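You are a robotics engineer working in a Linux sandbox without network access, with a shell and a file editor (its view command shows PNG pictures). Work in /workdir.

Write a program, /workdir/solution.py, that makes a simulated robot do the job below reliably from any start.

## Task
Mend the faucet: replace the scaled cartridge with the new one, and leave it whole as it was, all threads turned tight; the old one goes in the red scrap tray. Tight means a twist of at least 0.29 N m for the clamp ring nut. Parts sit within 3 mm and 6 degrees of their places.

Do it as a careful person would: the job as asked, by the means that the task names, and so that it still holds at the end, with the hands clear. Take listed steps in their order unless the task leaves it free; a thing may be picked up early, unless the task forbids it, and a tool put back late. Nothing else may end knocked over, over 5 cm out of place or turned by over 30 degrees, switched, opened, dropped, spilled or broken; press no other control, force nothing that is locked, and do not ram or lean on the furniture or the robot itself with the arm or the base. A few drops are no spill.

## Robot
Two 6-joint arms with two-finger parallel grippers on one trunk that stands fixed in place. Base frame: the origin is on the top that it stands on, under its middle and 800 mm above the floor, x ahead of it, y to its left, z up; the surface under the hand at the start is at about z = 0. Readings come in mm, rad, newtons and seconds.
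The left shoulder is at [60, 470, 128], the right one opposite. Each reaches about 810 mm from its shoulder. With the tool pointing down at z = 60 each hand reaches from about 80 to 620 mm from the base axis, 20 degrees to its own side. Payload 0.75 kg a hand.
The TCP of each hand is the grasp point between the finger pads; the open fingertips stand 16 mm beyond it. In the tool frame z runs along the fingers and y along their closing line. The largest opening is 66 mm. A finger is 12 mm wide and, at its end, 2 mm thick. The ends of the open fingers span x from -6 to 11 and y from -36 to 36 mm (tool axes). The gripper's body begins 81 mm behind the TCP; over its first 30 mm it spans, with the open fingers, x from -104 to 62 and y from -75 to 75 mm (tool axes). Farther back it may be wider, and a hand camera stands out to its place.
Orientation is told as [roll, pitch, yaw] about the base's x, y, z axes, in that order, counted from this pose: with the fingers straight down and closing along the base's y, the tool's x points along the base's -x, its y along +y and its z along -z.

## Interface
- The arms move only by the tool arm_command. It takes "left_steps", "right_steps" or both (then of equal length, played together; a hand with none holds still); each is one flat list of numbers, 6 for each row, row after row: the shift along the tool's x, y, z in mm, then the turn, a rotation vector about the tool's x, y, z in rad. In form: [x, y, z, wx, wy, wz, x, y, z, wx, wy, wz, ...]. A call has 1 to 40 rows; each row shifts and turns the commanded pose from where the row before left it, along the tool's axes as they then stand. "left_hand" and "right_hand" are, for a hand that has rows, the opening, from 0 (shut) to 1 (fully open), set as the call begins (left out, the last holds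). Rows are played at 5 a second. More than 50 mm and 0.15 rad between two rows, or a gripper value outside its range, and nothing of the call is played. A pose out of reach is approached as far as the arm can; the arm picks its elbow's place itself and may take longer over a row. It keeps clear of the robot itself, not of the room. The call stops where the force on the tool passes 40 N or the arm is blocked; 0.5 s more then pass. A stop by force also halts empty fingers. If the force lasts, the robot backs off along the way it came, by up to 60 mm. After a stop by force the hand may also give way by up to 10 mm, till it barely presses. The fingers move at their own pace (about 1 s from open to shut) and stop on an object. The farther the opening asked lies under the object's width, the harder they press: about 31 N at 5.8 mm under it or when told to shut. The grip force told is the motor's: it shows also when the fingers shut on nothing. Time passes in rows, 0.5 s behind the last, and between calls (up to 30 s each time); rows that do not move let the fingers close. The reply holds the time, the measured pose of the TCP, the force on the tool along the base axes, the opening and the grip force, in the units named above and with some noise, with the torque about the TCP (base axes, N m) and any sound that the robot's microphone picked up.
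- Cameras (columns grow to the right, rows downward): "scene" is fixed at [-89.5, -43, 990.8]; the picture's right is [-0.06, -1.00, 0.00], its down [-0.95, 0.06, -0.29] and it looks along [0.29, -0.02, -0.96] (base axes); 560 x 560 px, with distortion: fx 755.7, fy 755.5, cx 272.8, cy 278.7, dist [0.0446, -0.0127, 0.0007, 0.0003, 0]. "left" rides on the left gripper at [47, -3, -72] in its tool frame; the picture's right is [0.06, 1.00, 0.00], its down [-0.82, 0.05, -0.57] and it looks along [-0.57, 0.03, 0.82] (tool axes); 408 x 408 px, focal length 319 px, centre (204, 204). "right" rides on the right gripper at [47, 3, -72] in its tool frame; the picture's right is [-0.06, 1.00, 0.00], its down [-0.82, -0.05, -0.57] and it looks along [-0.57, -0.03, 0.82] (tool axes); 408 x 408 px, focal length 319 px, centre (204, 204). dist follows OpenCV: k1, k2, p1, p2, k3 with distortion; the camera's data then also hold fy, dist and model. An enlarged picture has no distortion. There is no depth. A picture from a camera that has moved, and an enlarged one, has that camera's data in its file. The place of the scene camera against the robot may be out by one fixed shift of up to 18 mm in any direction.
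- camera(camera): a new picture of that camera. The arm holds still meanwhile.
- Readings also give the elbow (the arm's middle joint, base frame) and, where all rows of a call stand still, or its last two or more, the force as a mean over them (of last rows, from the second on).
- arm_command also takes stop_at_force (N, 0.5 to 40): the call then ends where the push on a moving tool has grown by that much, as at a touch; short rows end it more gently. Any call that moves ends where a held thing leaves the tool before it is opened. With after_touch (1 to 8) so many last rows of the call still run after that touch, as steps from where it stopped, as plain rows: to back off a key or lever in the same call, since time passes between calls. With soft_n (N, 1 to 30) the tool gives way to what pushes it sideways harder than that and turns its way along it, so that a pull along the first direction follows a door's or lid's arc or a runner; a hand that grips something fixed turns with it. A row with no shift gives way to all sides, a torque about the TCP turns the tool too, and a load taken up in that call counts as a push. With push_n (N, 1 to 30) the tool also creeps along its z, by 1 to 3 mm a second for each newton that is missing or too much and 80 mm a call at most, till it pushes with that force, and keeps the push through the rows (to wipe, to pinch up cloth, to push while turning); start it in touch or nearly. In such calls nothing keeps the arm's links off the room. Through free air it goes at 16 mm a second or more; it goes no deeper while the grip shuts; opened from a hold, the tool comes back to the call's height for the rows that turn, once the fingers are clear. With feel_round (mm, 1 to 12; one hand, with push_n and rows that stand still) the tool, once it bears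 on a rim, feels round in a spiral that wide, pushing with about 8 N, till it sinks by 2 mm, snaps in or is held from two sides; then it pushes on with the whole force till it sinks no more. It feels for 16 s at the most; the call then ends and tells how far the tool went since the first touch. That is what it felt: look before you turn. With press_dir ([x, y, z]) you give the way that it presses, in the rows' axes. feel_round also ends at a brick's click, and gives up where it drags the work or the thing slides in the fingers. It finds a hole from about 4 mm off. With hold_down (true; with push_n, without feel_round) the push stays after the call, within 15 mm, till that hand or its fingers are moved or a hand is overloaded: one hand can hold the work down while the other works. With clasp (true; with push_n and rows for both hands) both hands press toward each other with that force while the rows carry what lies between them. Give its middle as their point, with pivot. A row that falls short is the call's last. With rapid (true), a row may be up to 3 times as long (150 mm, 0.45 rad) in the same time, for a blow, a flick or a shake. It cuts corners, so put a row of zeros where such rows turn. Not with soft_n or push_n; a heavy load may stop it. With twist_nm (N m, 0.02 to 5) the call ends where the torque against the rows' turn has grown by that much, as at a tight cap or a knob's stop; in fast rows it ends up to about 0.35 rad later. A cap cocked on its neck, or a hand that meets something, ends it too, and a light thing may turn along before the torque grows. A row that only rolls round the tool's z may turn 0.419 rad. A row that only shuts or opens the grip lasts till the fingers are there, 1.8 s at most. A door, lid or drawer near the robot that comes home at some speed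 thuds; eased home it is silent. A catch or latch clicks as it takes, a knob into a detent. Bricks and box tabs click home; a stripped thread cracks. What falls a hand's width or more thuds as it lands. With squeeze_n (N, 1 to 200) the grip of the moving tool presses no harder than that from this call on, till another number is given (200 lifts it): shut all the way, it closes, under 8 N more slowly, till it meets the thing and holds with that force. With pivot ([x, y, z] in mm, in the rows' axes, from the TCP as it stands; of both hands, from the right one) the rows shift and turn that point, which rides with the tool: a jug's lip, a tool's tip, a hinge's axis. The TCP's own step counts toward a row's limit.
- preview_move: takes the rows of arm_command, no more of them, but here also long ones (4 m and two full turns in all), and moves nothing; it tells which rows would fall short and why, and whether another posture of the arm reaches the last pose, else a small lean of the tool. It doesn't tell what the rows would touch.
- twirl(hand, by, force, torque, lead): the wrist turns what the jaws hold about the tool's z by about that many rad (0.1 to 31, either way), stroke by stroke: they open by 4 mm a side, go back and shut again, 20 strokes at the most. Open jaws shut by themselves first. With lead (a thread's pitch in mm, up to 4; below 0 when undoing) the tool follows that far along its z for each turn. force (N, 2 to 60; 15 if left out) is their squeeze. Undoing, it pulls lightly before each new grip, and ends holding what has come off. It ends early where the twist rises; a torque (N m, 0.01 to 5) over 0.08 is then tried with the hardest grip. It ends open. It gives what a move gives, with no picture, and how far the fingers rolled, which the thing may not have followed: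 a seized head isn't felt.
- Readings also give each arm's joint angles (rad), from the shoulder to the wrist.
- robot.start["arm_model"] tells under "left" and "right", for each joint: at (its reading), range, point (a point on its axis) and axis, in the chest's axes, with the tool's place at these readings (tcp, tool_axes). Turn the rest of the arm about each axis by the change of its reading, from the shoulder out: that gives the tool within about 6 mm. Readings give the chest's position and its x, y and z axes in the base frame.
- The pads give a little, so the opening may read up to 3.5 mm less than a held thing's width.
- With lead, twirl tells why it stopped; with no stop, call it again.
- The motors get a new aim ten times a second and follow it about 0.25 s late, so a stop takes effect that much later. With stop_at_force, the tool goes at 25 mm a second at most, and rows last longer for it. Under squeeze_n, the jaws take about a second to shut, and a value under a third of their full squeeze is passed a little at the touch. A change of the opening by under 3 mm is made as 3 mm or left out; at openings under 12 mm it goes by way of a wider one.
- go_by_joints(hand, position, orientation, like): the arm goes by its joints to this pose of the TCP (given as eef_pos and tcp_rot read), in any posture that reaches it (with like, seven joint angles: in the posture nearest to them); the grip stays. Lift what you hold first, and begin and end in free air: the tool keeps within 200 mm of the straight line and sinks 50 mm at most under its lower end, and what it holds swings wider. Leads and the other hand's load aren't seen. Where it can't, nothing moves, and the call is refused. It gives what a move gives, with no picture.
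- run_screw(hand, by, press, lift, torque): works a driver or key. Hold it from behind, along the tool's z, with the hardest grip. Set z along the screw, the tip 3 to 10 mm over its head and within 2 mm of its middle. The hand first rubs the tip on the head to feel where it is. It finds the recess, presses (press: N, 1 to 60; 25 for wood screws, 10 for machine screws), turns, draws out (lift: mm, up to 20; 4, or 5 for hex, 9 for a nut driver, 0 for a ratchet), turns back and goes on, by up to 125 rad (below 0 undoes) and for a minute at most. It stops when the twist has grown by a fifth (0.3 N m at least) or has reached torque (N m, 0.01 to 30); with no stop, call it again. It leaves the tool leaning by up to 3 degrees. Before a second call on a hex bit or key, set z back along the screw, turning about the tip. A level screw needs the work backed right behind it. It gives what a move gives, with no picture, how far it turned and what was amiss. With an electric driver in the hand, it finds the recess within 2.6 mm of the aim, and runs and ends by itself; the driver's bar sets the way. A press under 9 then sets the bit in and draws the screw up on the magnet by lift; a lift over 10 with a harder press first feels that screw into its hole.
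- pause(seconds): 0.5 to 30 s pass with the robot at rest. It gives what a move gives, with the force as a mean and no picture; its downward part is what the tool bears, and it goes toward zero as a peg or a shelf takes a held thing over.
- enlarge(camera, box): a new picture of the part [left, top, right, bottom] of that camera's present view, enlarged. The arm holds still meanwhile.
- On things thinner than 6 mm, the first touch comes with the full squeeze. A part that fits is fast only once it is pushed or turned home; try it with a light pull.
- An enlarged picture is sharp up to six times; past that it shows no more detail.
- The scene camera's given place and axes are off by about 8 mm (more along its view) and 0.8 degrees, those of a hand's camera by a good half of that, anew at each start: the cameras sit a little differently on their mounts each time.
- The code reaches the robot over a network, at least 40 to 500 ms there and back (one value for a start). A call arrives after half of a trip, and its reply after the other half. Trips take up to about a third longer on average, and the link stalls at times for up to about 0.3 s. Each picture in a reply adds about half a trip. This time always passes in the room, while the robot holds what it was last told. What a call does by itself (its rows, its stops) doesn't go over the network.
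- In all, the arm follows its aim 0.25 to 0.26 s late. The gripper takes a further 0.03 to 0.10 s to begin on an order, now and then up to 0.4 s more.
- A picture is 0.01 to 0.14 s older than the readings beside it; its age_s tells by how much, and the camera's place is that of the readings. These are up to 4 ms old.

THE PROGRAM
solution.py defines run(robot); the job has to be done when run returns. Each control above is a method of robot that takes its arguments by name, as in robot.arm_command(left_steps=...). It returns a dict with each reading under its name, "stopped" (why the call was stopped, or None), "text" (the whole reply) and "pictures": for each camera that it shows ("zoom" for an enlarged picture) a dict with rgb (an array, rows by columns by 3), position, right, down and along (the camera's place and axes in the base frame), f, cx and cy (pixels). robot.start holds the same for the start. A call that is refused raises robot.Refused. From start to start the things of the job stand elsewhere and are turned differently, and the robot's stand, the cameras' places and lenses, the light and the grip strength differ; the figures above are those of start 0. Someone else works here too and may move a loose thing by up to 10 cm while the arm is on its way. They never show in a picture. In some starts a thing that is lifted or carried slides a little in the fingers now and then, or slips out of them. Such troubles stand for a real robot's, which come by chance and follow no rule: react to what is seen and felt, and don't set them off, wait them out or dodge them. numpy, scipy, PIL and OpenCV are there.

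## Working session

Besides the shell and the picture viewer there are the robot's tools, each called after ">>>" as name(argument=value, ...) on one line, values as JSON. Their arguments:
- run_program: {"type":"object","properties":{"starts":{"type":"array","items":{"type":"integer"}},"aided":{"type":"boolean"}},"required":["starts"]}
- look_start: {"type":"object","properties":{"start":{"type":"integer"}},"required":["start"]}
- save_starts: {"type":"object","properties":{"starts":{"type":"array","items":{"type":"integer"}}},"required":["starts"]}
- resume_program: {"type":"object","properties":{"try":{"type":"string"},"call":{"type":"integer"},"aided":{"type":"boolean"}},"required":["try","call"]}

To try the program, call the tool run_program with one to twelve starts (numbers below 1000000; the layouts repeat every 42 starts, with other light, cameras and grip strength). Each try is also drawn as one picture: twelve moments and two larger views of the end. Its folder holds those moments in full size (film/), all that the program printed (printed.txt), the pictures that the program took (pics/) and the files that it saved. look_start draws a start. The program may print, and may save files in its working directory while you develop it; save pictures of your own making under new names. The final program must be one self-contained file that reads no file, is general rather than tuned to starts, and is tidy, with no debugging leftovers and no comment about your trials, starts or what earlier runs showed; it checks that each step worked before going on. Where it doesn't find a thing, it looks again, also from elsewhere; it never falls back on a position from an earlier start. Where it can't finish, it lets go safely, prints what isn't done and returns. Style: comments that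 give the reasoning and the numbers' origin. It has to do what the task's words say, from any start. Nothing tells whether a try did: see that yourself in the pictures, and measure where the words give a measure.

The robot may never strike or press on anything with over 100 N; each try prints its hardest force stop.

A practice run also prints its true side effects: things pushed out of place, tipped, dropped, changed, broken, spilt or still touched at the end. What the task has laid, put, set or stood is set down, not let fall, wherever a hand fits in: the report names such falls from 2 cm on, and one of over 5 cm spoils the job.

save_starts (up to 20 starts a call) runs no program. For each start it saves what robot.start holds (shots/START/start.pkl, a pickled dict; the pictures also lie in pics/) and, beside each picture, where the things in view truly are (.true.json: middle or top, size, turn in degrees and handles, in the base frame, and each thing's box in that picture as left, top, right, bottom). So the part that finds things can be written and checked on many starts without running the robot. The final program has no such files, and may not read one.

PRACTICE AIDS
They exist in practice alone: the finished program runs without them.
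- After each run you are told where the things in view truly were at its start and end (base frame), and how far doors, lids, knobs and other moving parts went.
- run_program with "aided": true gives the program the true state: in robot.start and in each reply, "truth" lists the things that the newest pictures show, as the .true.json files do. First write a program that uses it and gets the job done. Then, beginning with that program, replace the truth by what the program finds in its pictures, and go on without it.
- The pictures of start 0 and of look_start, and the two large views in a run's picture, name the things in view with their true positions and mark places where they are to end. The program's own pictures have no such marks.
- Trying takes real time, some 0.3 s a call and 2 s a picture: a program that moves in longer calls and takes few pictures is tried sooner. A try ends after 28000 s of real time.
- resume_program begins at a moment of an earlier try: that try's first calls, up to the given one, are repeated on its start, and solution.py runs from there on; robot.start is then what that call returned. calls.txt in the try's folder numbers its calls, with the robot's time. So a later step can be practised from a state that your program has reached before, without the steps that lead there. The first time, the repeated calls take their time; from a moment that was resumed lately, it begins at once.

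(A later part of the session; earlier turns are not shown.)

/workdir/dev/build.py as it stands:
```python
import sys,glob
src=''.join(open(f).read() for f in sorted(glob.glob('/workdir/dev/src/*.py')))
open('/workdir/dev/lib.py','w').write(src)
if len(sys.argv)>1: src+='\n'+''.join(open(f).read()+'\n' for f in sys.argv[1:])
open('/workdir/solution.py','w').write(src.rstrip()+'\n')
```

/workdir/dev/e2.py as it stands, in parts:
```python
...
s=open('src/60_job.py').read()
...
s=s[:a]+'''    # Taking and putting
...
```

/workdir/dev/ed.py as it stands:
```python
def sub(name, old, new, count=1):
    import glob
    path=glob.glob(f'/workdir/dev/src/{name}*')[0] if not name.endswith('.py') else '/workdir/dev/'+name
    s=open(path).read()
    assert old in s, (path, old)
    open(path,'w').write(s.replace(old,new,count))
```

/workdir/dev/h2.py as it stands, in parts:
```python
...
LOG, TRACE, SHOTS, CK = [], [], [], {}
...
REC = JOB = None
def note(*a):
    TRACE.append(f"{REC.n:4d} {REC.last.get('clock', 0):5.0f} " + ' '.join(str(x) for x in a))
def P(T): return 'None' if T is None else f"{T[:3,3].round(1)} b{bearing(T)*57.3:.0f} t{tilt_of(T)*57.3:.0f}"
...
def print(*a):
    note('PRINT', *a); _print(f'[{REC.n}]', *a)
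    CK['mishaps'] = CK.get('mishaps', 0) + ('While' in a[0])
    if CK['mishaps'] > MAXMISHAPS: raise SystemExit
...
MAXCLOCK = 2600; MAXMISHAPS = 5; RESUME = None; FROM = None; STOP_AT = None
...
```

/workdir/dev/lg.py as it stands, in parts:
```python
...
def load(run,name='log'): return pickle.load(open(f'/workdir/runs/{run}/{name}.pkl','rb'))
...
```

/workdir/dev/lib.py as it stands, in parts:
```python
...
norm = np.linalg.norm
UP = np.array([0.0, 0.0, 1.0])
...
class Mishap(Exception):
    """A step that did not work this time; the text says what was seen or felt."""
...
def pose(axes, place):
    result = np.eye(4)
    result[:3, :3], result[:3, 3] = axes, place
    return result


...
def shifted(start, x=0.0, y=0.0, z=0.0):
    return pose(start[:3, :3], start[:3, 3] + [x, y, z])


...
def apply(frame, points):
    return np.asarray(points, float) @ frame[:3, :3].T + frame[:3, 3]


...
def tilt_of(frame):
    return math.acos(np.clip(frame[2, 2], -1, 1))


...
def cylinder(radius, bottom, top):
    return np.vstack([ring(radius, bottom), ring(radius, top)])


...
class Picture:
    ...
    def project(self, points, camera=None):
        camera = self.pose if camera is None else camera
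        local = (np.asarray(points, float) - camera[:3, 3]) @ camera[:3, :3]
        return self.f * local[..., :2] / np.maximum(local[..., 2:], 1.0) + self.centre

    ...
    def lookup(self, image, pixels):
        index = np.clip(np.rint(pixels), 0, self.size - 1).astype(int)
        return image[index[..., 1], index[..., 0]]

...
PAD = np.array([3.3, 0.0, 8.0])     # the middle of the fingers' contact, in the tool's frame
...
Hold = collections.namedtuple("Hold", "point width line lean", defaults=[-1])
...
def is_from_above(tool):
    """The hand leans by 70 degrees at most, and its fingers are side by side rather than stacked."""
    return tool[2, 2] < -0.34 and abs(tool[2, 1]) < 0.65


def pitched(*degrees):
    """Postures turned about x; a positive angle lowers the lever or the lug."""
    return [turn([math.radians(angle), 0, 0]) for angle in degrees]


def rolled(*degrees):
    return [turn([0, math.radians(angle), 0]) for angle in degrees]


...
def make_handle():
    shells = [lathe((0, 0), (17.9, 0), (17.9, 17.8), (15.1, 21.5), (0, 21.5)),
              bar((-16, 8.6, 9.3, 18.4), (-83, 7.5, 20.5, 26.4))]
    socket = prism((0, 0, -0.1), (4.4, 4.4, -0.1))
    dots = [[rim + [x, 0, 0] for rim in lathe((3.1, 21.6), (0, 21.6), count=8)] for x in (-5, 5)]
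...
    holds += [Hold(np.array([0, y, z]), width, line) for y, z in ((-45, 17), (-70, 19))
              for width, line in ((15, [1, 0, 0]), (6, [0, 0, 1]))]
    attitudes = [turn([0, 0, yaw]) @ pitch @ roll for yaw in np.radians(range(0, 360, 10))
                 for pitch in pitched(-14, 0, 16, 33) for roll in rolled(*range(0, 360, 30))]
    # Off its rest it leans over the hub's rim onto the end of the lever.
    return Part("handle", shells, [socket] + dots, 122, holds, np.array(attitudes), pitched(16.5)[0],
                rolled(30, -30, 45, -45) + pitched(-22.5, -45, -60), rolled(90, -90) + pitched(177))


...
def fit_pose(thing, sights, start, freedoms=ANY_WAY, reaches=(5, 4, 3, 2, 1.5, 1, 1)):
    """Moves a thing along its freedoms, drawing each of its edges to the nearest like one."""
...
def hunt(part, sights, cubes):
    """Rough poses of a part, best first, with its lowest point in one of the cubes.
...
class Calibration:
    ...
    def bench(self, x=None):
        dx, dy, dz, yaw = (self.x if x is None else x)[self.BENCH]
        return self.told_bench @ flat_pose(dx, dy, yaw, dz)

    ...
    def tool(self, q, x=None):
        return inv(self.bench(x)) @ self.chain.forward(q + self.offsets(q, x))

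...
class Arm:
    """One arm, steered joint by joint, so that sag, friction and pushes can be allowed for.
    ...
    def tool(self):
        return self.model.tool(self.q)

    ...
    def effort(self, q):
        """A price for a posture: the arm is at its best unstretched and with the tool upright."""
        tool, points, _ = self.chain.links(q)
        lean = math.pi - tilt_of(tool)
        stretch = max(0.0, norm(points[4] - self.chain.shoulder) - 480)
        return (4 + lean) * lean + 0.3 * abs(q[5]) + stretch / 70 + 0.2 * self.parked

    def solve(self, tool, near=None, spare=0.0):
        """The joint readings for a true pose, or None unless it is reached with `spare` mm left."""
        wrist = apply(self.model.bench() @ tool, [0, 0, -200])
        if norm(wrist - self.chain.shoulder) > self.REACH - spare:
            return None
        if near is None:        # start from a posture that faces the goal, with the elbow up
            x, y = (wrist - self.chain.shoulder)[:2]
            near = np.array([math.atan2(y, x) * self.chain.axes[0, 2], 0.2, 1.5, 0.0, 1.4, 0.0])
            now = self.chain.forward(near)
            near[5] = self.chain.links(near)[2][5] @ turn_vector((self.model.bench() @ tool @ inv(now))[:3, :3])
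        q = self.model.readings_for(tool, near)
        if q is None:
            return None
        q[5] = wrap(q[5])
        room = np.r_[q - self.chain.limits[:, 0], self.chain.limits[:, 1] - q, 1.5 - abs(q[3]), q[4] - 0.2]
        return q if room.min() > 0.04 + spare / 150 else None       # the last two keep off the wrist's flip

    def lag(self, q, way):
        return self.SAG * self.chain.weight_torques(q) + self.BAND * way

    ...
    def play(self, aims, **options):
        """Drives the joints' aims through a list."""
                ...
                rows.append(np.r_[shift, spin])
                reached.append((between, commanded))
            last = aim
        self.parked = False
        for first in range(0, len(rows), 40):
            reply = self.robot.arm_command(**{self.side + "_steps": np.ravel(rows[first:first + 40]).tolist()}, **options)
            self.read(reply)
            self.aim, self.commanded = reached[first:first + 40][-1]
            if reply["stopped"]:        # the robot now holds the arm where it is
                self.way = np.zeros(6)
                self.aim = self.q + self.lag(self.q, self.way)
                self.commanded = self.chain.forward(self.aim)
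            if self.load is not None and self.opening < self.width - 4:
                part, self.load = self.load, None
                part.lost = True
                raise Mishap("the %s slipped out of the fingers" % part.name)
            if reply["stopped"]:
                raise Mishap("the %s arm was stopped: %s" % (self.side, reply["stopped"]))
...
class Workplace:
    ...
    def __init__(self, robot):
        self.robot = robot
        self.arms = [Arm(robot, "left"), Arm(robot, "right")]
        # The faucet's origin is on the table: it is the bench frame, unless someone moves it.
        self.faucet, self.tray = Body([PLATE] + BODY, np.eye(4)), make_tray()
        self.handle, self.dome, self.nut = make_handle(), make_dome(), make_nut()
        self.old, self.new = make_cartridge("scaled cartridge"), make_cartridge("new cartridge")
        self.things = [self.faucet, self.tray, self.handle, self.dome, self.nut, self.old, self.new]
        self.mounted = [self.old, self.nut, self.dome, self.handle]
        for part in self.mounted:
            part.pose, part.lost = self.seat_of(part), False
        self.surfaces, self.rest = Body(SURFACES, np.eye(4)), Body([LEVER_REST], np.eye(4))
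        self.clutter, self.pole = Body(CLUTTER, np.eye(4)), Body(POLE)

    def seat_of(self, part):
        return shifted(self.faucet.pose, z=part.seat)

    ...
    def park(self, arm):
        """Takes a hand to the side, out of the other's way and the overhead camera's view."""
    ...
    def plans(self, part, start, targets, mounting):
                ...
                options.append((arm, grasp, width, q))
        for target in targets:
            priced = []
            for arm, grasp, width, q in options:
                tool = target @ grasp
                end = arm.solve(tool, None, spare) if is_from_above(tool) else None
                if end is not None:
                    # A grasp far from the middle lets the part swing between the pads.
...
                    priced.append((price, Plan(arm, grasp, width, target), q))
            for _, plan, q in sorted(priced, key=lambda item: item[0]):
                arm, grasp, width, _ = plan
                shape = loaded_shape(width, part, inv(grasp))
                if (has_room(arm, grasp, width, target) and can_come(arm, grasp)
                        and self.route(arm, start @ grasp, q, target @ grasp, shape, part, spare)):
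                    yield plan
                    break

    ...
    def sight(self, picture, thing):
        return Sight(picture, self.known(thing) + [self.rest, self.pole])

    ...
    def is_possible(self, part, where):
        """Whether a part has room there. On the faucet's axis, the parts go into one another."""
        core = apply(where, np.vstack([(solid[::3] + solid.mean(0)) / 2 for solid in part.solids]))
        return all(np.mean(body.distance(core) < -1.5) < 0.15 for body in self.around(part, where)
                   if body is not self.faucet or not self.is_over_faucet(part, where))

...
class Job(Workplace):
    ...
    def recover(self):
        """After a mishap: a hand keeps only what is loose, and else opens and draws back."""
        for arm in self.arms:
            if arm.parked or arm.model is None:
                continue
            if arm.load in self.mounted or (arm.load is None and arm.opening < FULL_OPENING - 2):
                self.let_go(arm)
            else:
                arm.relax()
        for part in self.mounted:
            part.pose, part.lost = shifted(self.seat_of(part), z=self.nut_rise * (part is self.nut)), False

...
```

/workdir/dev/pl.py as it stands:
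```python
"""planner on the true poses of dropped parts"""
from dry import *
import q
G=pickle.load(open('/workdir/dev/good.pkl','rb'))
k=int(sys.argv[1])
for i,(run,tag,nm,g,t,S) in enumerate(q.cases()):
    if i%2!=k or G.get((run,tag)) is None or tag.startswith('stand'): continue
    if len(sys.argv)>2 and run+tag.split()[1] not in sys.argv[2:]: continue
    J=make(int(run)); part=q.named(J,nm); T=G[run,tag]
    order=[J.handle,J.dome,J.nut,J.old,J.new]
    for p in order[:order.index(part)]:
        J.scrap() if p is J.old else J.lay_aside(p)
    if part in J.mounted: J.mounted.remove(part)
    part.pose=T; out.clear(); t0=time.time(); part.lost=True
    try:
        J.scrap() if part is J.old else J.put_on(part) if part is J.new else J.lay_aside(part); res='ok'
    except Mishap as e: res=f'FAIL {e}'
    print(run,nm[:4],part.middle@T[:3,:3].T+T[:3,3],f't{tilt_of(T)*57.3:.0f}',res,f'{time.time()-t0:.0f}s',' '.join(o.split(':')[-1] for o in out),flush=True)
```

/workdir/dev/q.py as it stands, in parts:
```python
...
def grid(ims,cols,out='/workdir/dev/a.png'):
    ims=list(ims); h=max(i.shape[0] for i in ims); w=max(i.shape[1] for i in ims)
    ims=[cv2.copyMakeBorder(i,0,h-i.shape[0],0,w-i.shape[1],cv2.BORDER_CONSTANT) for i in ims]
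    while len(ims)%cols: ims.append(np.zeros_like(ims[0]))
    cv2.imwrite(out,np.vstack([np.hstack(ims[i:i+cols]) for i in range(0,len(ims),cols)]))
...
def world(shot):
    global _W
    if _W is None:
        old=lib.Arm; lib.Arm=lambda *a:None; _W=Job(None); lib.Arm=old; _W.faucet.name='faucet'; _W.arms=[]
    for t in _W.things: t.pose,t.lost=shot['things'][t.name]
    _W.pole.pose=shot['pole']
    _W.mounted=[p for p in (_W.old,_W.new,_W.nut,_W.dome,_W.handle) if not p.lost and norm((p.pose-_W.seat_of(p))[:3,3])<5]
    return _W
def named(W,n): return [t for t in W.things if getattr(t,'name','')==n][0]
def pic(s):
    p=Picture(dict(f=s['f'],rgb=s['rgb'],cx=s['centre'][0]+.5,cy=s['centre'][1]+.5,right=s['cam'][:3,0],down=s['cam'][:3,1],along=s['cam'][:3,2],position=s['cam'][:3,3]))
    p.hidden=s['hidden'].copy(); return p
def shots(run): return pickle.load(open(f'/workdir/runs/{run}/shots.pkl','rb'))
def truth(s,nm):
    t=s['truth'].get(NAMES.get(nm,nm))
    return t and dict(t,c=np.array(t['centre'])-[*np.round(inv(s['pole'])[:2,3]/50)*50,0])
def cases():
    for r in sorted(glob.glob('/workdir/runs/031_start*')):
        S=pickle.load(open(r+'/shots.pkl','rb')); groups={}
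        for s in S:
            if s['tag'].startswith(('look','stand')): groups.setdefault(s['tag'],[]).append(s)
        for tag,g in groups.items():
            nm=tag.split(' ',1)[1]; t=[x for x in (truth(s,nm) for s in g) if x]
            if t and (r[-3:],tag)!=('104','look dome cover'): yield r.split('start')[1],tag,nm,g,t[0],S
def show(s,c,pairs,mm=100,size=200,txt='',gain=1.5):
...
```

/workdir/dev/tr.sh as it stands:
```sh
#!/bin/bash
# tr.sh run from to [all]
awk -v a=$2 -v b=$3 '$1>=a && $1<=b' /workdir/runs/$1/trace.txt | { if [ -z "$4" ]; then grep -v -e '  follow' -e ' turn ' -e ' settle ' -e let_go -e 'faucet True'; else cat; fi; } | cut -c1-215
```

```bash
cd /workdir; dev/tr.sh 033_start76 0 190 | grep -v calib | head -24 | cut -c1-190; echo; dev/tr.sh 033_start71 0 385 | grep -e identify -e detour -e 'take new' -e 'confirm new' | cut -c1-190 | head -20; echo; dev/tr.sh 033_start70 200 700 | grep -e identify -e detour -e 'take new' -e 'confirm' -e == -e PRINT| cut -c1-190 | head -40
```

```text
   0     0 == set_up
  37   116 == find_spare
  40   125 confirm scrap tray True q0.47 [  99.8 -230.8    9. ] b-0 t0 | true c[ 100. -230.   23.] b0 t0 (mine c[  99.8 -230.8   23. ])
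  41   125 spot [[3.0, 197.0], [-211.0, 79.0]]
  49   150 identify new cartridge 4 near [  3.1 196.9  30. ] q0.12 w-57 11s [ 51.9 221.6  85.1] b-7 t147 | true c[  3. 194.  46.] b-69 t0 (mine c[ 61.7 240.8  55.2])
  55   178 identify new cartridge 3 near [-211.2   79.4   30. ] q0.00 w0 7s None 
  59   202 spot [[5.0, 201.0], [100.0, -24.0]]
  65   216 identify new cartridge 3 near [ 99.9 -23.8  30. ] q0.12 w-42 6s [132.2   0.9  54.2] b-39 t139 | true c[  3. 194.  46.] b-69 t0 (mine c[156.    9.   27.4])
  69   240 spot [[-203.0, 98.0], [-72.0, 25.0]]
  79   274 identify new cartridge 4 near [-71.9  24.7  30. ] q0.08 w-80 9s [  5.8  35.6 113.7] b-108 t145 | true c[  3. 194.  46.] b-69 t0 (mine c[-13.1  28.7  83. ])
  81   290 spot [[97.0, -202.0], [131.0, -152.0]]
  87   304 identify new cartridge 3 near [  97.1 -201.9   30. ] q0.00 w0 7s None 
  93   328 identify new cartridge 3 near [ 131.  -152.3   30. ] q0.14 w-47 7s [ 157.7 -129.4   18.3] b-2 t89 | true c[  3. 194.  46.] b-69 t0 (mine c[ 156.7 -166.2   17.2])
  97   348 spot [[6.0, 198.0]]
  99   353 spot [[22.0, 193.0], [-129.0, 228.0]]
 107   375 identify new cartridge 4 near [-128.9  228.2   30. ] q0.11 w-68 9s [-89.2 262.2  65.5] b4 t148 | true c[  3. 194.  46.] b-69 t0 (mine c[-69.6 261.8  34.3])
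 111   396 spot [[-74.0, -145.0], [-151.0, -229.0]]
 119   418 identify new cartridge 4 near [ -74.  -145.1   30. ] q0.12 w-44 9s [ -34.9 -191.4   88. ] b-131 t163 | true c[  3. 194.  46.] b-69 t0 (mine c[ -25.3 -199.3   53.4])
 128   454 identify new cartridge 4 near [-150.8 -229.2   30. ] q0.00 w0 8s None 
 132   474 spot [[1.0, 185.0], [129.0, 328.0]]
 138   493 identify new cartridge 3 near [128.7 328.5  30. ] q0.10 w-62 7s [120.7 293.8  66.9] b14 t142 | true c[  3. 194.  46.] b-69 t0 (mine c[136.5 279.2  37.1])
 142   509 spot [[68.0, -343.0], [-32.0, -334.0]]
 152   546 identify new cartridge 4 near [  67.8 -342.5   30. ] q0.13 w-59 8s [ 146.2 -298.7   38.7] b-93 t115 | true c[  3. 194.  46.] b-69 t0 (mine c[ 113.6 -297.8   21.7])
 158   574 identify new cartridge 3 near [ -32.1 -333.9   30. ] q0.00 w0 6s None 

  50   160 identify new cartridge 4 near [-155.8   23.6   30. ] q0.41 w300 10s [-120.5   27.9   18. ] b89 t90 | true c[-156.   28.   17.] b0 t90 (mine c[-157.3   26.    18.6])
 203   487 detour new cartridge to [120.4 153.1   9. ] b-151 t0 leans [-191.6   28.8   24.4] y-179 l26.0 [115.  150.2  80.1] y29 l67.5
 207   504 confirm new cartridge True q0.45 [-121.6   27.    18. ] b89 t90 | true c[-156.   28.   17.] b0 t90 (mine c[-158.3   25.1   18.6])
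 212   513 take new cartridge True  l [-193.1   28.2   24.8] y-179 l26.2 w7.8 F[ 0.5  2.7 -0.7] M-0.09 grip 33.4 to [120.4 153.1   9. ] b-151 t0
 230   556 identify new cartridge 3 near [119.2 154.4  45.8] q0.00 w0 7s None | true c[120. 154.  46.] b-151 t0 (mine c[119.2 154.4  45.8])
 241   592 identify new cartridge 3 near [ 65.7 229.4  30. ] q0.12 w-42 6s [117.4 260.4  72.8] b-105 t161 | true c[120. 154.  46.] b-151 t0 (mine c[126.9 268.6  38.2])
 252   630 identify new cartridge 4 near [128.1 337.   30. ] q0.08 w-125 9s [152.3 279.4  44.6] b-87 t117 | true c[120. 154.  46.] b-151 t0 (mine c[120.2 278.9  26.7])
 263   677 identify new cartridge 4 near [66.  74.5 30. ] q0.12 w-70 10s [123.3  89.3  86.8] b-61 t175 | true c[120. 154.  46.] b-151 t0 (mine c[126.9  92.9  50.3])
 270   707 identify new cartridge 3 near [130.2   8.8  30. ] q0.00 w0 6s None | true c[120. 154.  46.] b-151 t0 (mine c[119.2 154.4  45.8])
 280   747 identify new cartridge 4 near [-71.5 202.   30. ] q0.11 w-63 8s [-31.6 231.6  79.3] b-29 t161 | true c[120. 154.  46.] b-151 t0 (mine c[-25.8 244.   45.2])
 289   783 identify new cartridge 4 near [-124.6  228.8   30. ] q0.09 w-84 8s [-88.8 264.3  75.1] b-44 t157 | true c[120. 154.  46.] b-151 t0 (mine c[-73.3 266.6  41.9])
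 297   822 identify new cartridge 3 near [-74.6 363.   30. ] q0.00 w0 6s None | true c[120. 154.  46.] b-151 t0 (mine c[119.2 154.4  45.8])
 303   850 identify new cartridge 3 near [-28.8 322.6  30. ] q0.08 w-73 5s [-58.4 294.5  67.6] b-2 t151 | true c[120. 154.  46.] b-151 t0 (mine c[-58.2 278.1  34.7])
 313   886 identify new cartridge 4 near [-71.5  39.2  30. ] q0.14 w-66 11s [-69.3  21.4  21.4] b0 t90 | true c[120. 154.  46.] b-151 t0 (mine c[-69.3 -15.3  19.6])
 322   925 identify new cartridge 4 near [-146.6   85.2   30. ] q0.10 w-75 8s [-110.   108.2   67.2] b143 t141 | true c[120. 154.  46.] b-151 t0 (mine c[-95.3 124.5  37.6])
 332   961 identify new cartridge 3 near [ 134.7 -149.6   30. ] q0.00 w0 6s None | true c[120. 154.  46.] b-151 t0 (mine c[119.2 154.4  45.8])
 344  1007 identify new cartridge 4 near [-136.8  -31.8   30. ] q0.11 w-77 8s [-105.6  -25.8   54.7] b175 t113 | true c[120. 154.  46.] b-151 t0 (mine c[-96.3   6.   38.8])
 354  1049 identify new cartridge 4 near [ -66.5 -112.5   30. ] q0.13 w-90 11s [-70.1 -16.5  21. ] b1 t85 | true c[120. 154.  46.] b-151 t0 (mine c[-69.3 -53.2  22.5])
 362  1082 identify new cartridge 3 near [  67.2 -349.1   30. ] q0.16 w-29 7s [  -0.1 -282.9   13.9] b69 t82 | true c[120. 154.  46.] b-151 t0 (mine c[  36.  -288.8   18.4])
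 372  1120 identify new cartridge 4 near [-135.9 -351.5   30. ] q0.00 w0 8s None | true c[120. 154.  46.] b-151 t0 (mine c[119.2 154.4  45.8])

 211   470 confirm scaled cartridge True q0.44 [ 100.3 -228.9   13. ] b0 t0 | true c[ 101. -230.   50.] b0 t0 (mine c[ 100.3 -230.6   49.8])
 211   470 == put_on_new
 211   470 detour new cartridge to [ 66.9 229.   26.6] b-108 t90 leans [-116.9   40.7   25.4] y-19 l0.8 [ 76.9 225.1  34.6] y162 l4.5
 215   492 confirm new cartridge True q0.44 [-107.    38.    17.3] b73 t89 | true c[-140.   51.   18.] b161 t90 (mine c[-141.3   51.1   18.7])
 219   499 take new cartridge True  l [-118.5   41.9   25.5] y-18 l0.9 w33.3 F[ 0.8 -3.2 -0.7] M0.07 grip 32.9 to [ 66.9 229.   26.6] b-108 t90
 237   538 identify new cartridge 3 near [101.7 215.1  27.4] q0.48 w289 8s [ 68.4 229.8  26.9] b-107 t90 | true c[104. 216.  27.] b-17 t90 (mine c[103.  217.5  28.2])
 237   538 detour new cartridge to [100.7 173.4   9. ] b-137 t0 leans [ 84.9 224.6  35. ] y162 l44.6 [102.2 181.2  26.3] y79 l45.0
 239   554 confirm new cartridge False q0.25 [ 68.4 229.8  26.9] b-107 t90 | true c[104. 216.  27.] b-17 t90 (mine c[103.  217.5  28.2])
 239   554 take new cartridge False  l [ 86.8 225.8  90.7] y163 l44.4 w65.9 F[ 1.4 -0.5  3.9] M0.07 grip 0.0 to [100.7 173.4   9. ] b-137 t0
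 246   575 identify new cartridge 3 near [103.  217.5  28.2] q0.49 w299 7s [ 68.5 229.6  26.7] b-107 t89 | true c[104. 216.  27.] b-17 t90 (mine c[103.2 217.3  28.1])
 246   575 detour new cartridge to [100.7 173.4   9. ] b-137 t0 leans [ 85.  224.4  34.9] y162 l44.4 [102.2 181.2  26.3] y80 l45.0
 251   596 take new cartridge True SURE l [ 85.5 224.6  32.5] y162 l44.0 w33.3 F[ 5.  -4.2  0.2] M0.01 grip 32.7 to [100.7 173.4   9. ] b-137 t0
 252   603 PRINT While trying to put in the new cartridge: the new cartridge slipped out of the fingers.
 256   609 == put_on_new
 262   628 identify new cartridge 3 near [101.1 225.2  50. ] q0.00 w0 5s None | true c[-252.  109.   16.] b-75 t90 (mine c[101.1 225.2 155. ])
 271   660 identify new cartridge 3 near [-241.8   96.2   30. ] q0.53 w312 7s [-261.8  143.4   18.1] b14 t89 | true c[-252.  109.   16.] b-75 t90 (mine c[-253.3  107.6   17.5])
 271   660 detour new cartridge to [ 93.8 252.5  26.6] b14 t90 leans [-252.8  110.1   26.6] y105 l0.9 [104.5 219.4  34.3] y104 l15.7
 273   680 confirm new cartridge True q0.47 [-262.2  143.4   18.1] b14 t89 | true c[-252.  109.   16.] b-75 t90 (mine c[-253.8  107.6   17.5])
 278   687 take new cartridge True  l [-253.4  109.1   24.6] y105 l1.2 w33.7 F[-1.  -4.2  1.1] M-0.01 grip 33.5 to [ 93.8 252.5  26.6] b14 t90
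 297   734 identify new cartridge 3 near [102.4 216.9  25.8] q0.49 w280 8s [ 95.7 252.1  26.3] b12 t89 | true c[104. 215.  26.] b-76 t90 (mine c[103.  216.1  25.9])
 297   734 detour new cartridge to [ 99.2 176.2   9. ] b12 t0 leans [100.1 233.9  33.7] y104 l55.6 [ 92.4 178.5  27.8] y161 l33.7
 300   757 confirm new cartridge True q0.50 [ 95.1 251.5  26.3] b13 t89 | true c[104. 215.  26.] b-76 t90 (mine c[102.4 215.5  25.9])
 308   768 take new cartridge True  l [ 99.8 233.6  33.8] y103 l55.6 w33.3 F[ 0.  -0.6  0.1] M0.01 grip 32.8 to [ 99.2 176.2   9. ] b12 t0
 328   821 identify new cartridge 3 near [100.1 174.1  45.8] q0.48 w297 9s [102.3 176.1   9.4] b14 t0 | true c[103. 174.  46.] b14 t0 (mine c[102.5 174.5  46.2])
 330   835 confirm new cartridge True q0.49 [102.1 176.3   9. ] b15 t0 | true c[103. 174.  46.] b14 t0 (mine c[102.5 174.7  45.8])
 336   844 take new cartridge True  l [102.3 172.4  80.8] y-75 l0.2 w7.8 F[ 2.5 -2.9  0. ] M0.11 grip 32.4 to [ 0.3 -0.5 61. ] b0 t0
 355   869 == put_on_clamp
 357   873 confirm clamp ring nut True q0.50 [125.5  80.3   9. ] b-76 t0 | true c[126.  79.  20.] b-39 t0 (mine c[125.5  80.3  19.9])
 386   912 == tighten
 485  1088 PRINT The nut is tight: 0.43 N m after 3.1 turns.
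 485  1088 == put_on_dome
 487  1095 confirm dome cover True q0.47 [  7.9 143.    9. ] b4 t0 | true c[  9. 143.  27.] b6 t0 (mine c[  7.9 143.   26.9])
 521  1138 == put_on_handle
 525  1155 confirm handle False q0.02 [111.7 -33.4   9. ] b1 t0 | true c[150. -17.  23.] b29 t90 (mine c[112.3 -65.9  22.2])
 533  1176 identify handle 4 near [112.3 -65.9  22.2] q0.44 w373 23s [145.4  18.7  27.4] b-54 t89 | true c[150. -17.  23.] b29 t90 (mine c[149.9 -16.   24. ])
 539  1215 identify handle 7 near [112.3 -65.9  22.2] q0.43 w634 42s [145.3  18.5  27.3] b-54 t89 | true c[150. -17.  23.] b29 t90 (mine c[149.9 -16.2  23.8])
 539  1215 detour handle to [ 26.2 175.9  26.9] b-54 t90 leans [137.9   9.5  35. ] y-60 l6.4 [ 17.  182.8  34.9] y-144 l-0.0
 543  1262 confirm handle True q0.37 [144.5  20.2  27.3] b-54 t89 | true c[150. -17.  23.] b29 t90 (mine c[148.9 -14.5  23.8])
 570  1314 identify handle 4 near [ -9.8 166.6  26.9] q0.39 w293 22s [ 22.  173.8  27.3] b-119 t88 | true c[-12. 164.  23.] b-53 t90 (mine c[-11.8 164.7  24.7])
 570  1314 detour handle to [ -3.2 165.2  24.5] b-119 t60 leans [ 11.2 179.   34.5] y37 l61.8 [ -0.5 155.4  34.2] y-119 l43.9
```

```bash
cd /workdir/dev; cat > d1.py <<'EOF'
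from q import *
run,n=sys.argv[1],int(sys.argv[2])
g=[s for s in shots(run) if s['n']==n and s['tag'].startswith('look')]
W=world(g[0]); nm=g[0]['tag'][5:]; part=named(W,nm); t=truth(g[0],nm) or truth(g[-1],nm); print(t['c'],t['yaw'],t['tilt'])
sights=[W.sight(pic(s),part) for s in g]
cubes=W.cubes(g[0]['near'],g[0]['reach']); print(len(cubes))
R=list(itertools.islice(hunt(part,sights,cubes),12))
for T in R[:8]:
    m=fit_pose(part,sights,T); body=apply(m.pose,cylinder(9,30,40))
    print(apply(T,part.middle),round(tilt_of(T)*57.3),W.is_possible(part,T),f'q{m.quality:.2f}',apply(m.pose,part.middle),round(tilt_of(m.pose)*57.3),W.is_possible(part,m.pose),[round(float(np.median(s.picture.lookup(s.picture.blue,s.picture.project(body)))),2) for s in sights])
grid([show(s,t['c'],[(part,fit_pose(part,sights,R[0]).pose)],120,240,gain=1) for s in g],4)
EOF
export OMP_NUM_THREADS=1; python3 d1.py 033_start71 230;  python3 d1.py 033_start76 49
```

```text
[120. 154.  46.] 119.0 0
54
[121.2 152.4  47.2] 5 True q0.41 [120.4 152.   46.3] 1 True [0.33, 0.24, 0.25]
[121.2 152.4  48.5] 14 True q0.37 [120.2 151.8  47.2] 1 True [0.31, 0.19, 0.2]
[117.2 148.4  45.9] 19 True q0.16 [117.3 148.1  45.9] 24 True [1.42, 0.56, 0.15]
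[117.2 152.4  45. ] 17 True q0.28 [119.5 152.5  45.9] 5 True [0.4, 0.28, 0.2]
[125.2 152.4  41.3] 18 True q0.18 [122.6 153.3  45.1] 14 True [0.2, 0.26, 0.55]
[137.2 164.4  34.6] 143 True q0.11 [137.4 164.2  36.1] 142 True [0.16, 0.8, 1.4]
[121.2  72.4  47.2] 149 True q0.15 [121.5  69.7  44.4] 150 True [-0.96, -0.89, -0.91]
[181.2 152.4  25.1] 86 True q0.15 [182.1 151.   23.4] 84 True [0.02, 0.17, 0.03]
[  3. 194.  46.] -159.0 0
25
[  1.1 194.9  51.2] 5 True q0.37 [  2.5 193.4  47.6] 1 True [0.26, 0.36, 0.21, 0.44]
[  5.1 190.9  48.4] 10 True q0.36 [  2.3 193.2  47.5] 1 True [0.3, 0.29, 0.28, 0.48]
[  5.1 194.9  45.3] 18 True q0.21 [  3.3 193.9  46.6] 7 True [0.23, 0.38, 0.47, 0.58]
[  1.1 194.9  48.5] 14 True q0.36 [  2.5 193.3  47.4] 1 True [0.24, 0.35, 0.24, 0.43]
[  1.1 190.9  49.9] 19 True q0.15 [  1.1 192.1  48.9] 13 True [0.24, 0.26, 0.13, 0.44]
[  1.1 194.9  49. ] 17 True q0.21 [  1.3 193.6  47.9] 6 True [0.27, 0.3, 0.24, 0.38]
[ 45.1 206.9  33.2] 144 True q0.07 [ 42.9 209.2  34.5] 149 True [0.61, 0.76, 0.63, 0.73]
[ 57.1 218.9  37.8] 164 True q0.10 [ 56.1 220.2  37.6] 165 True [0.66, 0.73, 0.66, 0.72]
```

View /workdir/dev/a.png

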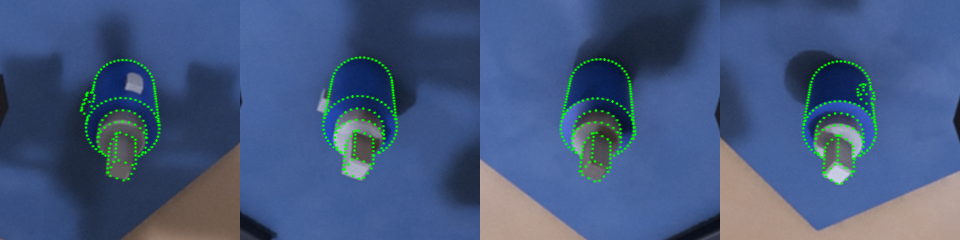

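```bash
cd /workdir/dev; python3 - <<'EOF'
from ed import sub
sub('55','''        body = apply(where, cylinder(9, 30, 40))
        blues = [np.median(sight.picture.lookup(sight.picture.blue, sight.picture.project(body))) for sight in sights]
        return part not in (self.old, self.new) or (np.median(blues) > 0.3) == (part is self.new)
''','''        body, blues = apply(where, cylinder(15, 15, 40)), []
        for picture in (sight.picture for sight in sights):
            facing = body[np.argsort(norm(body - picture.pose[:3, 3], axis=1))[:16]]
            blues.append(np.median(picture.lookup(picture.blue, picture.project(facing))))
        return part not in (self.old, self.new) or (np.median(blues) > 0.2) == (part is self.new)
''')
EOF
cd ..; python3 dev/build.py; cd dev; cat > d2.py <<'EOF'
from q import *
G=pickle.load(open('good.pkl','rb'))
for run,tag,nm,g,t,S in cases():
    T=G.get((run,tag))
    if 'cartridge' not in nm or T is None: continue
    body=apply(T,cylinder(15,15,40)); b=[]
    for p in map(pic,g):
        f=body[np.argsort(norm(body-p.pose[:3,3],axis=1))[:16]]; b.append(np.median(p.lookup(p.blue,p.project(f))))
    print(f'{run}{nm[:1]}t{tilt_of(T)*57.3:.0f}:{np.median(b):.2f}',end='  ')
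EOF
python3 d2.py; cd ..; echo;  dev/tr.sh 033_start70 570 700 | grep -e identify -e detour -e 'take ' -e 'confirm' -e == -e PRINT| cut -c1-190 | head -40; grep -h cpu runs/033_*/trace.txt | tr '\n' ' '
```

```text
104nt0:1.42  104st0:-0.12  104nt90:1.49  114nt0:1.28  114st0:-0.12  114nt0:1.24  118nt0:1.46  118st0:-0.11  118nt90:1.55  120nt1:1.52  120st71:-0.22  120nt3:1.23  85nt0:1.36  85nt0:1.26  86nt0:1.51  86st60:-0.13  86nt0:1.33  88nt0:1.30  88st87:-0.19  88nt3:1.27  89nt0:1.36  89st0:-0.17  89nt89:1.40  92nt0:1.25  92st65:-0.23  92nt0:1.27  93nt0:1.56  93st0:-0.11  93nt0:1.37  95nt1:1.55  95st89:-0.12  95nt1:1.45  96nt0:1.50  
 570  1314 identify handle 4 near [ -9.8 166.6  26.9] q0.39 w293 22s [ 22.  173.8  27.3] b-119 t88 | true c[-12. 164.  23.] b-53 t90 (mine c[-11.8 164.7  24.7])
 570  1314 detour handle to [ -3.2 165.2  24.5] b-119 t60 leans [ 11.2 179.   34.5] y37 l61.8 [ -0.5 155.4  34.2] y-119 l43.9
 573  1350 confirm handle True q0.30 [ 20.6 172.8  27.3] b-119 t88 | true c[-12. 164.  23.] b-53 t90 (mine c[-13.2 163.5  24.7])
 577  1356 take handle True  l [  9.9 177.3  34.5] y38 l61.7 w20.4 F[-0.7  3.1 -0.4] M-0.08 grip 32.6 to [ -3.2 165.2  24.5] b-119 t60
 596  1399 identify handle 4 near [ -8.1 167.1  50. ] q0.41 w290 21s [ -1.5 207.   29.6] b83 t175 | true c[-35. 210.  19.] b-96 t177 (mine c[-34.8 211.3  19.2])
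 605  1447 identify handle 8 near [ -8.1 167.1  50. ] q0.42 w642 45s [ -1.4 206.5  30.5] b83 t174 | true c[-35. 210.  19.] b-96 t177 (mine c[-34.8 210.5  20.6])
 605  1447 detour handle to [-15.7 156.6  21.7] b143 t45 leans [-77.9 215.6  25.2] y-7 l61.8 [ 11.1 192.4  84.6] y53 l67.5
 608  1489 confirm handle False q0.17 [ -1.4 206.5  30.5] b83 t174 | true c[-35. 210.  19.] b-96 t177 (mine c[-34.8 210.5  20.6])
 608  1489 take handle False  l [-126.8  222.1   50. ] y-7 l61.6 w65.9 F[-2.6 -0.7  3.2] M0.11 grip 0.1 to [-15.7 156.6  21.7] b143 t45
 616  1511 identify handle 4 near [-34.8 210.5  20.6] q0.43 w375 16s [ -1.5 206.1  31.1] b84 t174 | true c[-35. 210.  19.] b-96 t177 (mine c[-34.8 210.3  20.8])
 616  1511 detour handle to [-15.6 156.5  21.7] b144 t45 leans [-77.9 215.   24.9] y-6 l62.5 [ 11.  192.5  84.6] y54 l67.5
 625  1552 take handle True SURE l [-77.7 213.8  26.3] y-6 l62.2 w17.0 F[ 1.2 -1.1 11.1] M0.03 grip 32.9 to [-15.6 156.5  21.7] b144 t45
 647  1598 identify handle 4 near [ -5.8 170.   50. ] q0.52 w540 19s [ -8.5 168.2  14.3] b146 t16 | true c[ 12. 198.  17.] b147 t16 (mine c[ 10.9 197.2  18.1])
 656  1644 identify handle 8 near [ -5.8 170.   50. ] q0.51 w1055 34s [ -8.5 168.1  14.2] b146 t16 | true c[ 12. 198.  17.] b147 t16 (mine c[ 10.9 197.2  18. ])
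 660  1692 confirm handle True q0.49 [ -8.8 168.4  14.2] b147 t16 | true c[ 12. 198.  17.] b147 t16 (mine c[ 10.5 197.5  18. ])
 668  1703 take handle True  l [ -3.7 175.2  30.9] y56 l16.1 w34.8 F[-1.7 -0.2  0.4] M0.09 grip 32.9 to [  0.4   0.4 122. ] b-0 t0
 692  1738 == finish
 695  1746 confirm scrap tray True q0.48 [  99.7 -229.7    9. ] b0 t0 | true c[ 101. -230.   23.] b0 t0 (mine c[  99.7 -229.7   23. ])
 695  1746 confirm scaled cartridge True q0.41 [ 100.5 -229.3   13. ] b3 t0 | true c[ 101. -230.   50.] b0 t0 (mine c[ 100.6 -231.    49.8])
 695  1746 == scrap
 695  1746 PRINT The faucet is mended.
 478   924 cpu 55  496  1068 cpu 97  440   838 cpu 35  415   837 cpu 34  695  1746 cpu 351  775  2602 cpu 486  502  1795 cpu 406  422   808 cpu 37 
```

```bash
cd /workdir; dev/tr.sh 033_start76 343 358 all | cut -c1-170; sed -n '350,356p' runs/033_start76/calls.txt | cut -c1-260
```

```text
 343  1240   follow 14 miss [-0.7 -0.4 -1. ] r [ -83.4 -382.1  124. ] y133 l0.7 w65.9 F[-0.6  2.3  3.9] M-0.08
 345  1242   follow 17 miss [43.  -0.3 -0.1] r [-100.8 -382.1  124.9] y108 l0.1 w65.9 F[ 3.  -2.   2.2] M0.11
 348  1252   follow 30 miss [ -1.9 -29.9   4. ] r [-151.4 -352.5  129. ] y33 l0.8 w65.9 F[5.1 0.6 2.2] M0.07
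 349  1252 identify new cartridge 3 near [-113.2 -348.9   30. ] q0.14 w-53 5s [ -79.1 -259.6   23.7] b5 t115 | true c[  3. 194.  46.] b-69 t0 (mine c[ -79.7 -292.2    6.7
 349  1252 PRINT While trying to find the tray and the new cartridge: the new cartridge is nowhere to be seen.
 350  1259 == find_spare
 351  1260   follow 14 miss [-139.7   18.9 -164.7] r [-137.6 -360.8  126.7] y71 l0.6 w65.9 F[-1.9  0.7 -2.9] M-0.1
 352  1260 REFUSED go_by_joints it found no way there; nothing moved
 352  1260 PRINT While trying to find the tray and the new cartridge: it found no way there; nothing moved.
 353  1262 == find_spare
 354  1262   follow 15 miss [-156.6   44.  -181.3] r [-154.4 -335.7  110.1] y68 l1.2 w65.9 F[ 2.1 -2.2  2.4] M0.05
 355  1262 REFUSED go_by_joints it found no way there; nothing moved
 355  1262 PRINT While trying to find the tray and the new cartridge: it found no way there; nothing moved.
 356  1264 == find_spare
 357  1268   follow 15 miss [ 1.4  2.4 -4. ] r [   3.5 -377.2  287.4] y90 l0.5 w65.9 F[-3.6  0.2 -3.5] M-0.14
350 1259.2 s arm_command
351 1260.2 s arm_command
352 1261.5 s arm_command
353 1262.5 s arm_command
354 1263.6 s arm_command
355 1268.3 s arm_command
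356 1269.2 s go_by_joints
```

```bash
cd /workdir; python3 - <<'EOF'
import pickle
L=pickle.load(open('runs/033_start76/log.pkl','rb'))
for n in (345,351): print(L[n-1]['r']['text'][:520].replace('\n',' | '),'\n',[k for k in L[n-1]['r'] if not k.startswith(('left','right'))])
EOF
```

```text
clock: 1242.2 | left_eef_pos: [255.7, 425.5, 285.3] | left_tcp_rot: [-0.042, -0.004, -1.518] | left_contact_force: [-0.1, 0.4, 1.8] | left_moment: [0.07, 0.0, 0.01] | left_width: 65.9 | left_finger_force: 0.0 | left_joint angles: [0.211, -0.476, 0.0, 1.836, 0.012, 1.822, -1.307] | left_elbow: [-23.0, 488.2, 421.9] | right_eef_pos: [150.4, -429.8, 120.8] | right_tcp_rot: [0.009, -0.023, 1.968] | right_contact_force: [3.0, -2.0, 2.2] | right_moment: [0.02, -0.07, 0.11] | right_width: 65.9 | right_finger_force: 0.1 | right_joint angles: [0.375, -0 
 ['stopped', 'text', 'clock', 'chest position', 'chest axes', 'truth']
clock: 1260.2 | left_eef_pos: [255.5, 425.5, 284.5] | left_tcp_rot: [-0.046, -0.002, -1.52] | left_contact_force: [0.4, 0.3, 0.0] | left_moment: [0.03, -0.02, 0.01] | left_width: 65.9 | left_finger_force: 0.0 | left_joint angles: [0.211, -0.476, 0.0, 1.838, 0.014, 1.822, -1.307] | left_elbow: [-23.0, 488.2, 421.9] | right_eef_pos: [113.3, -411.2, 122.3] | right_tcp_rot: [0.019, 0.002, 1.323] | right_contact_force: [-1.9, 0.7, -2.9] | right_moment: [-0.05, -0.05, -0.1] | right_width: 65.9 | right_finger_force: 0.0 | right_joint angles: [0.796, - 
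 ['stopped', 'text', 'clock', 'chest position', 'chest axes', 'truth']
```

```bash
cd /workdir; python3 - <<'EOF'
import pickle,glob,collections,re
L=pickle.load(open('runs/033_start76/log.pkl','rb'))
for n in (345,351): print(L[n-1]['r']['text'].split('\n')[17:])
C=collections.Counter()
for f in glob.glob('runs/03[013]*/log.pkl'):
    for c in pickle.load(open(f,'rb')):
        for l in c['r'].get('text','').split('\n'):
            if not re.match(r'(clock|left_|right_|chest)',l): C[re.sub(r'[-\d.]+','#',l)[:150]]+=1
for k,v in C.most_common(25): print(v,k)
EOF
```

```text
["right hand out of reach, approached as far as the arm can: row 6 (row 6: the arm would meet the robot's body; short by 3.0 mm and 0.07 rad)", "right joints allow a turn about the tool's z of: [0.0, -1.396]", 'chest position: [0.0, 0.0, 127.8]', 'chest axes: [[1.0, 0.0, 0.0], [0.0, 1.0, 0.0], [0.0, 0.0, 1.0]]']
["right hand out of reach, approached as far as the arm can: row 1 (row 1: the arm would meet the robot's body; short by 2.0 mm and 0.07 rad)", "right joints allow a turn about the tool's z of: [1.047, 0.0]", 'chest position: [0.0, 0.0, 127.8]', 'chest axes: [[1.0, 0.0, 0.0], [0.0, 1.0, 0.0], [0.0, 0.0, 1.0]]']
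6166 left joints allow a turn about the tool's z of: [#, #]
2975 right joints allow a turn about the tool's z of: [#, #]
2343 taken
60 heard: pop
25 heard: snap
16 heard: thud
14 right hand out of reach, approached as far as the arm can: row # (row #: the arm would meet the robot's body; short by # mm and # rad)
4 stopped in row # (left hand): the held thing left the tool; the commanded pose is now the measured one
4 stops so far: #, the hardest at # N
3 stopped in row # (right hand): the held thing left the tool; the commanded pose is now the measured one
2 right hand out of reach, approached as far as the arm can: row # (row #: joint # at its end (# is at the shoulder); short by # mm and # rad)
2 stopped in row # (right hand): the force on the tool passed its limit at # N (the readings are from after the stop); the commanded pose is now the mea
1 left hand out of reach, approached as far as the arm can: row # (row #: the arm would meet the robot's body; short by # mm and # rad)
```

```bash
cd /workdir/dev; cat > e5.py <<'EOF'
from ed import sub
sub('50','''        if norm(wrist - self.chain.shoulder) > self.REACH - spare:
            return None
''','''        foot = norm((apply(self.model.bench() @ tool, [[0, 0, 0], [0, 0, -200]]) - self.chain.points[0])[:, :2], axis=1)
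        if norm(wrist - self.chain.shoulder) > self.REACH - spare or foot.min() < 150 + spare:
            return None
''')
sub('50','''            if reply["stopped"]:        # the robot now holds the arm where it is
''','''            stopped = reply["stopped"] or ("out of reach" in reply["text"] and "a pose was out of its reach")
            if stopped:     # the robot now holds the arm where it is
''')
sub('50','''            if reply["stopped"]:
                raise Mishap("the %s arm was stopped: %s" % (self.side, reply["stopped"]))''','''            if stopped:
                raise Mishap("the %s arm was stopped: %s" % (self.side, stopped))''')
sub('60','''        for part in self.mounted:
            part.pose, part.lost = shifted(self.seat_of(part), z=self.nut_rise * (part is self.nut)), False
''','''        for part in self.mounted:
            part.pose, part.lost = shifted(self.seat_of(part), z=self.nut_rise * (part is self.nut)), False
        for arm in self.arms:
            if arm.load is None:
                self.park(arm)
''')
sub('60','"""After a mishap: a hand keeps only what is loose, and else opens and draws back."""','"""After a mishap: a hand keeps only what is loose, and else opens and goes aside."""')
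sub('35','''    holds = [Hold(UP * 12, 35, [1, 0, 0], 0), Hold(UP * 12, 35, None), Hold(UP * 11, 20.5, [0, 0, 1])]
    holds += [Hold(np.array([0, y, z]), width, line) for y, z in ((-45, 17), (-70, 19))
              for width, line in ((15, [1, 0, 0]), (6, [0, 0, 1]))]''','''    holds = [Hold(UP * 12, 35, [1, 0, 0], 0), Hold(UP * 12, 35, None)]
    holds += [Hold(np.array([0, y, z]), width, line) for y, z in ((-34, 16.5), (-55, 19.5))
              for width, line in ((15.5, [1, 0, 0]), (7, [0, 0, 1]))]''')
sub('35','rolled(30, -30, 45, -45) + pitched(-22.5, -45, -60)','rolled(42, -42) + pitched(-22.5, -45, -56)')
sub('35','abs(tool[2, 1]) < 0.65','abs(tool[2, 1]) < 0.76')
sub('55','''                    price = arm.effort(q) + arm.effort(end) + norm(apply(grasp, PAD) - part.bulk.mean(0)) / 15
''','''                    price = arm.effort(q) + arm.effort(end) + norm(apply(grasp, PAD) - part.bulk.mean(0)) / 15
                    price += 5 * abs(tool[2, 1])        # a finger that is under it is in its way when it is let go
''')
EOF
python3 e5.py; cat > drops.py <<'EOF'

# ---- deliberate drops during the real job (development only) ----
_follow0 = Arm.follow
def _drop_follow(arm, path, extra=0.0):
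    part = arm.load
    if part is not None and np.ndim(extra) == 0 and len(path) > 9 and part not in JOB.mounted:
        if 'rng' not in CK:
            CK['rng'] = np.random.default_rng(int(REC.start['pictures']['scene']['rgb'].sum() % 99973) + SEED)
            CK['carry'] = 0; CK['when'] = set(CK['rng'].choice(10, NDROPS, replace=False).tolist())
        CK['carry'] += 1
        if CK['carry'] - 1 in CK['when'] or (part.name in ALWAYS and part.name not in CK):
            CK[part.name] = 1
            k = int(CK['rng'].integers(2, len(path) - 1))
            _follow0(arm, path[:k]); note('DROP', part.name, P(part.pose))
            arm.load = None; part.lost = True
            arm.play([q + arm.lag(q, arm.way) for q in (path[k:k + 2] or path[-1:] * 2)], **{arm.side + '_hand': 1.0})
            raise Mishap('DROPPED ' + part.name)
    return _follow0(arm, path, extra)
Arm.follow = _drop_follow
SEED = 0; NDROPS = 3; ALWAYS = (); MAXCLOCK = 3500; MAXMISHAPS = 8
EOF
cd ..; python3 dev/build.py; cd dev; export OMP_NUM_THREADS=1; (timeout 560 python3 pl.py 0 > pl0.txt 2>&1 &  timeout 560 python3 pl.py 1 > pl1.txt 2>&1; wait); cat pl0.txt pl1.txt | sed 's/\.[0-9]*//g; s/-0/0/g' | grep -v -e " t[0-3] ok" | cut -c1-170
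```

```text
104 new  [68 61  28] t90 ok 5s <4> l49/45w8[118 156]t0 <3> l0/0w8[0 0]t0
114 clam [-184   18    25] t89 FAIL no arm can take the clamp ring nut where it should go 3s <3>
118 hand [116 -86  26] t122 FAIL no arm can take the handle where it should go 2s <3>
118 clam [-38 -77   50] t125 ok 11s <4> r10/51w48[  -1 -251]t90 <3> r11/50w48[   4 -252]t34 <3> r0/0w48[   4 -260]t0
118 new  [ -6 100  25] t90 ok 4s <4> l33/56w34[101   35]t0 <3> r0/0w8[0 0]t0
120 hand [122 -72  33 ] t91 ok 5s <3> l22/49w7[ -5 101]t42 <4> l5/11w35[110 -30]t0
85 hand [ 186 -137   18] t65 FAIL no arm can take the handle where it should go 2s <3>
86 dome [137  37  27] t180 ok 16s <4> l45/45w54[-35 132]t90 <4> l22/45w54[-30 142]t23 <4> l0/0w54[128  63]t0
86 scal [-12  17 116] t60 ok 5s <4> r60/23w34[  71 -206]t90 <4>
88 scal [ 64 -66  28] t87 FAIL no arm can take the scaled cartridge where it should go 8s <4>
89 dome [ 23 139  27] t180 ok 9s <4> l33/61w54[ 74 166]t90 <4> l45/45w54[ 68 143]t0
92 dome [61 78 30] t164 ok 10s <4> l29/57w54[ 93 130]t90 <3> l45/45w54[128  63]t0
92 scal [178 -33  39 ] t65 ok 3s <3> r49/22w8[  63 -231]t90 <4>
93 dome [ 46 129   27] t180 ok 9s <4> l45/52w54[ 22 132]t90 <4> l44/56w54[  8 143]t0
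95 dome [-66 235  28] t180 ok 7s <2> l45/52w54[-15 132]t90 <3> l45/45w54[  8 143]t0
95 scal [103   9  28] t89 ok 13s <4> l33/56w8[-61 213]t0 l34/34w34[  99 -231]t0
96 dome [-68 305  22] t178 FAIL no arm can take the dome cover where it should go 1s <2>
114 dome [-12 -71  86] t9 ok 2s <4> r9/0w54[ -32 -197]t0
118 dome [-75 -95  32] t161 ok 8s <4> r38/63w54[ -63 -198]t90 <4> r34/56w54[ -32 -197]t0
120 dome [-31   60  38 ] t23 ok 2s <4> l23/0w54[128  63]t0
120 scal [103 -64  39] t71 ok 2s <3> r34/11w8[ 104 -193]t90 <3>
86 hand [ 80 -64  17] t16 ok 2s <3> r16/0w35[110 -30]t0
88 hand [ 94 -58  19] t175 ok 42s <4> l5/3w35[-37 198 ]t177 <4> l59/68w16[ 0 188]t56 <4> l9/11w35[110 -30]t0
88 clam [ 4 88  21] t179 ok 8s <4> l34/61w48[-62 207]t90 <4> l45/45w48[124  79]t0
89 hand [ 66 -48  21] t33 ok 2s <4> r33/0w35[110 -30]t0
89 clam [-18  123   36] t115 ok 7s <4> l31/47w48[ -3 100]t90 <4> l45/45w48[-55 119]t0
89 new  [-40  99  26] t89 ok 11s <4> l1/14w34[ 15 182]t90 <4> l22/67w34[ -1 213]t0 <4> l0/0w8[0 0]t0
92 hand [ 75 -58  20] t174 ok 30s <3> l16/9w35[ 63 213]t177 <4> l59/68w16[ 39 208]t56 <4> l9/11w35[110 -30]t0
92 clam [58  8 30] t151 ok 22s <4> l20/20w48[ 92 162]t151 <3> l39/25w48[ 79 154]t90 <3> l44/48w48[ 83 163]t23 <3> l0/0w48[ 84 159]t0
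93 hand [ 76 -73  17] t16 ok 1s <3> l5/11w35[110 -30]t0
93 clam [ -8 130  21] t179 FAIL no arm can take the clamp ring nut where it should go 3s <4>
```

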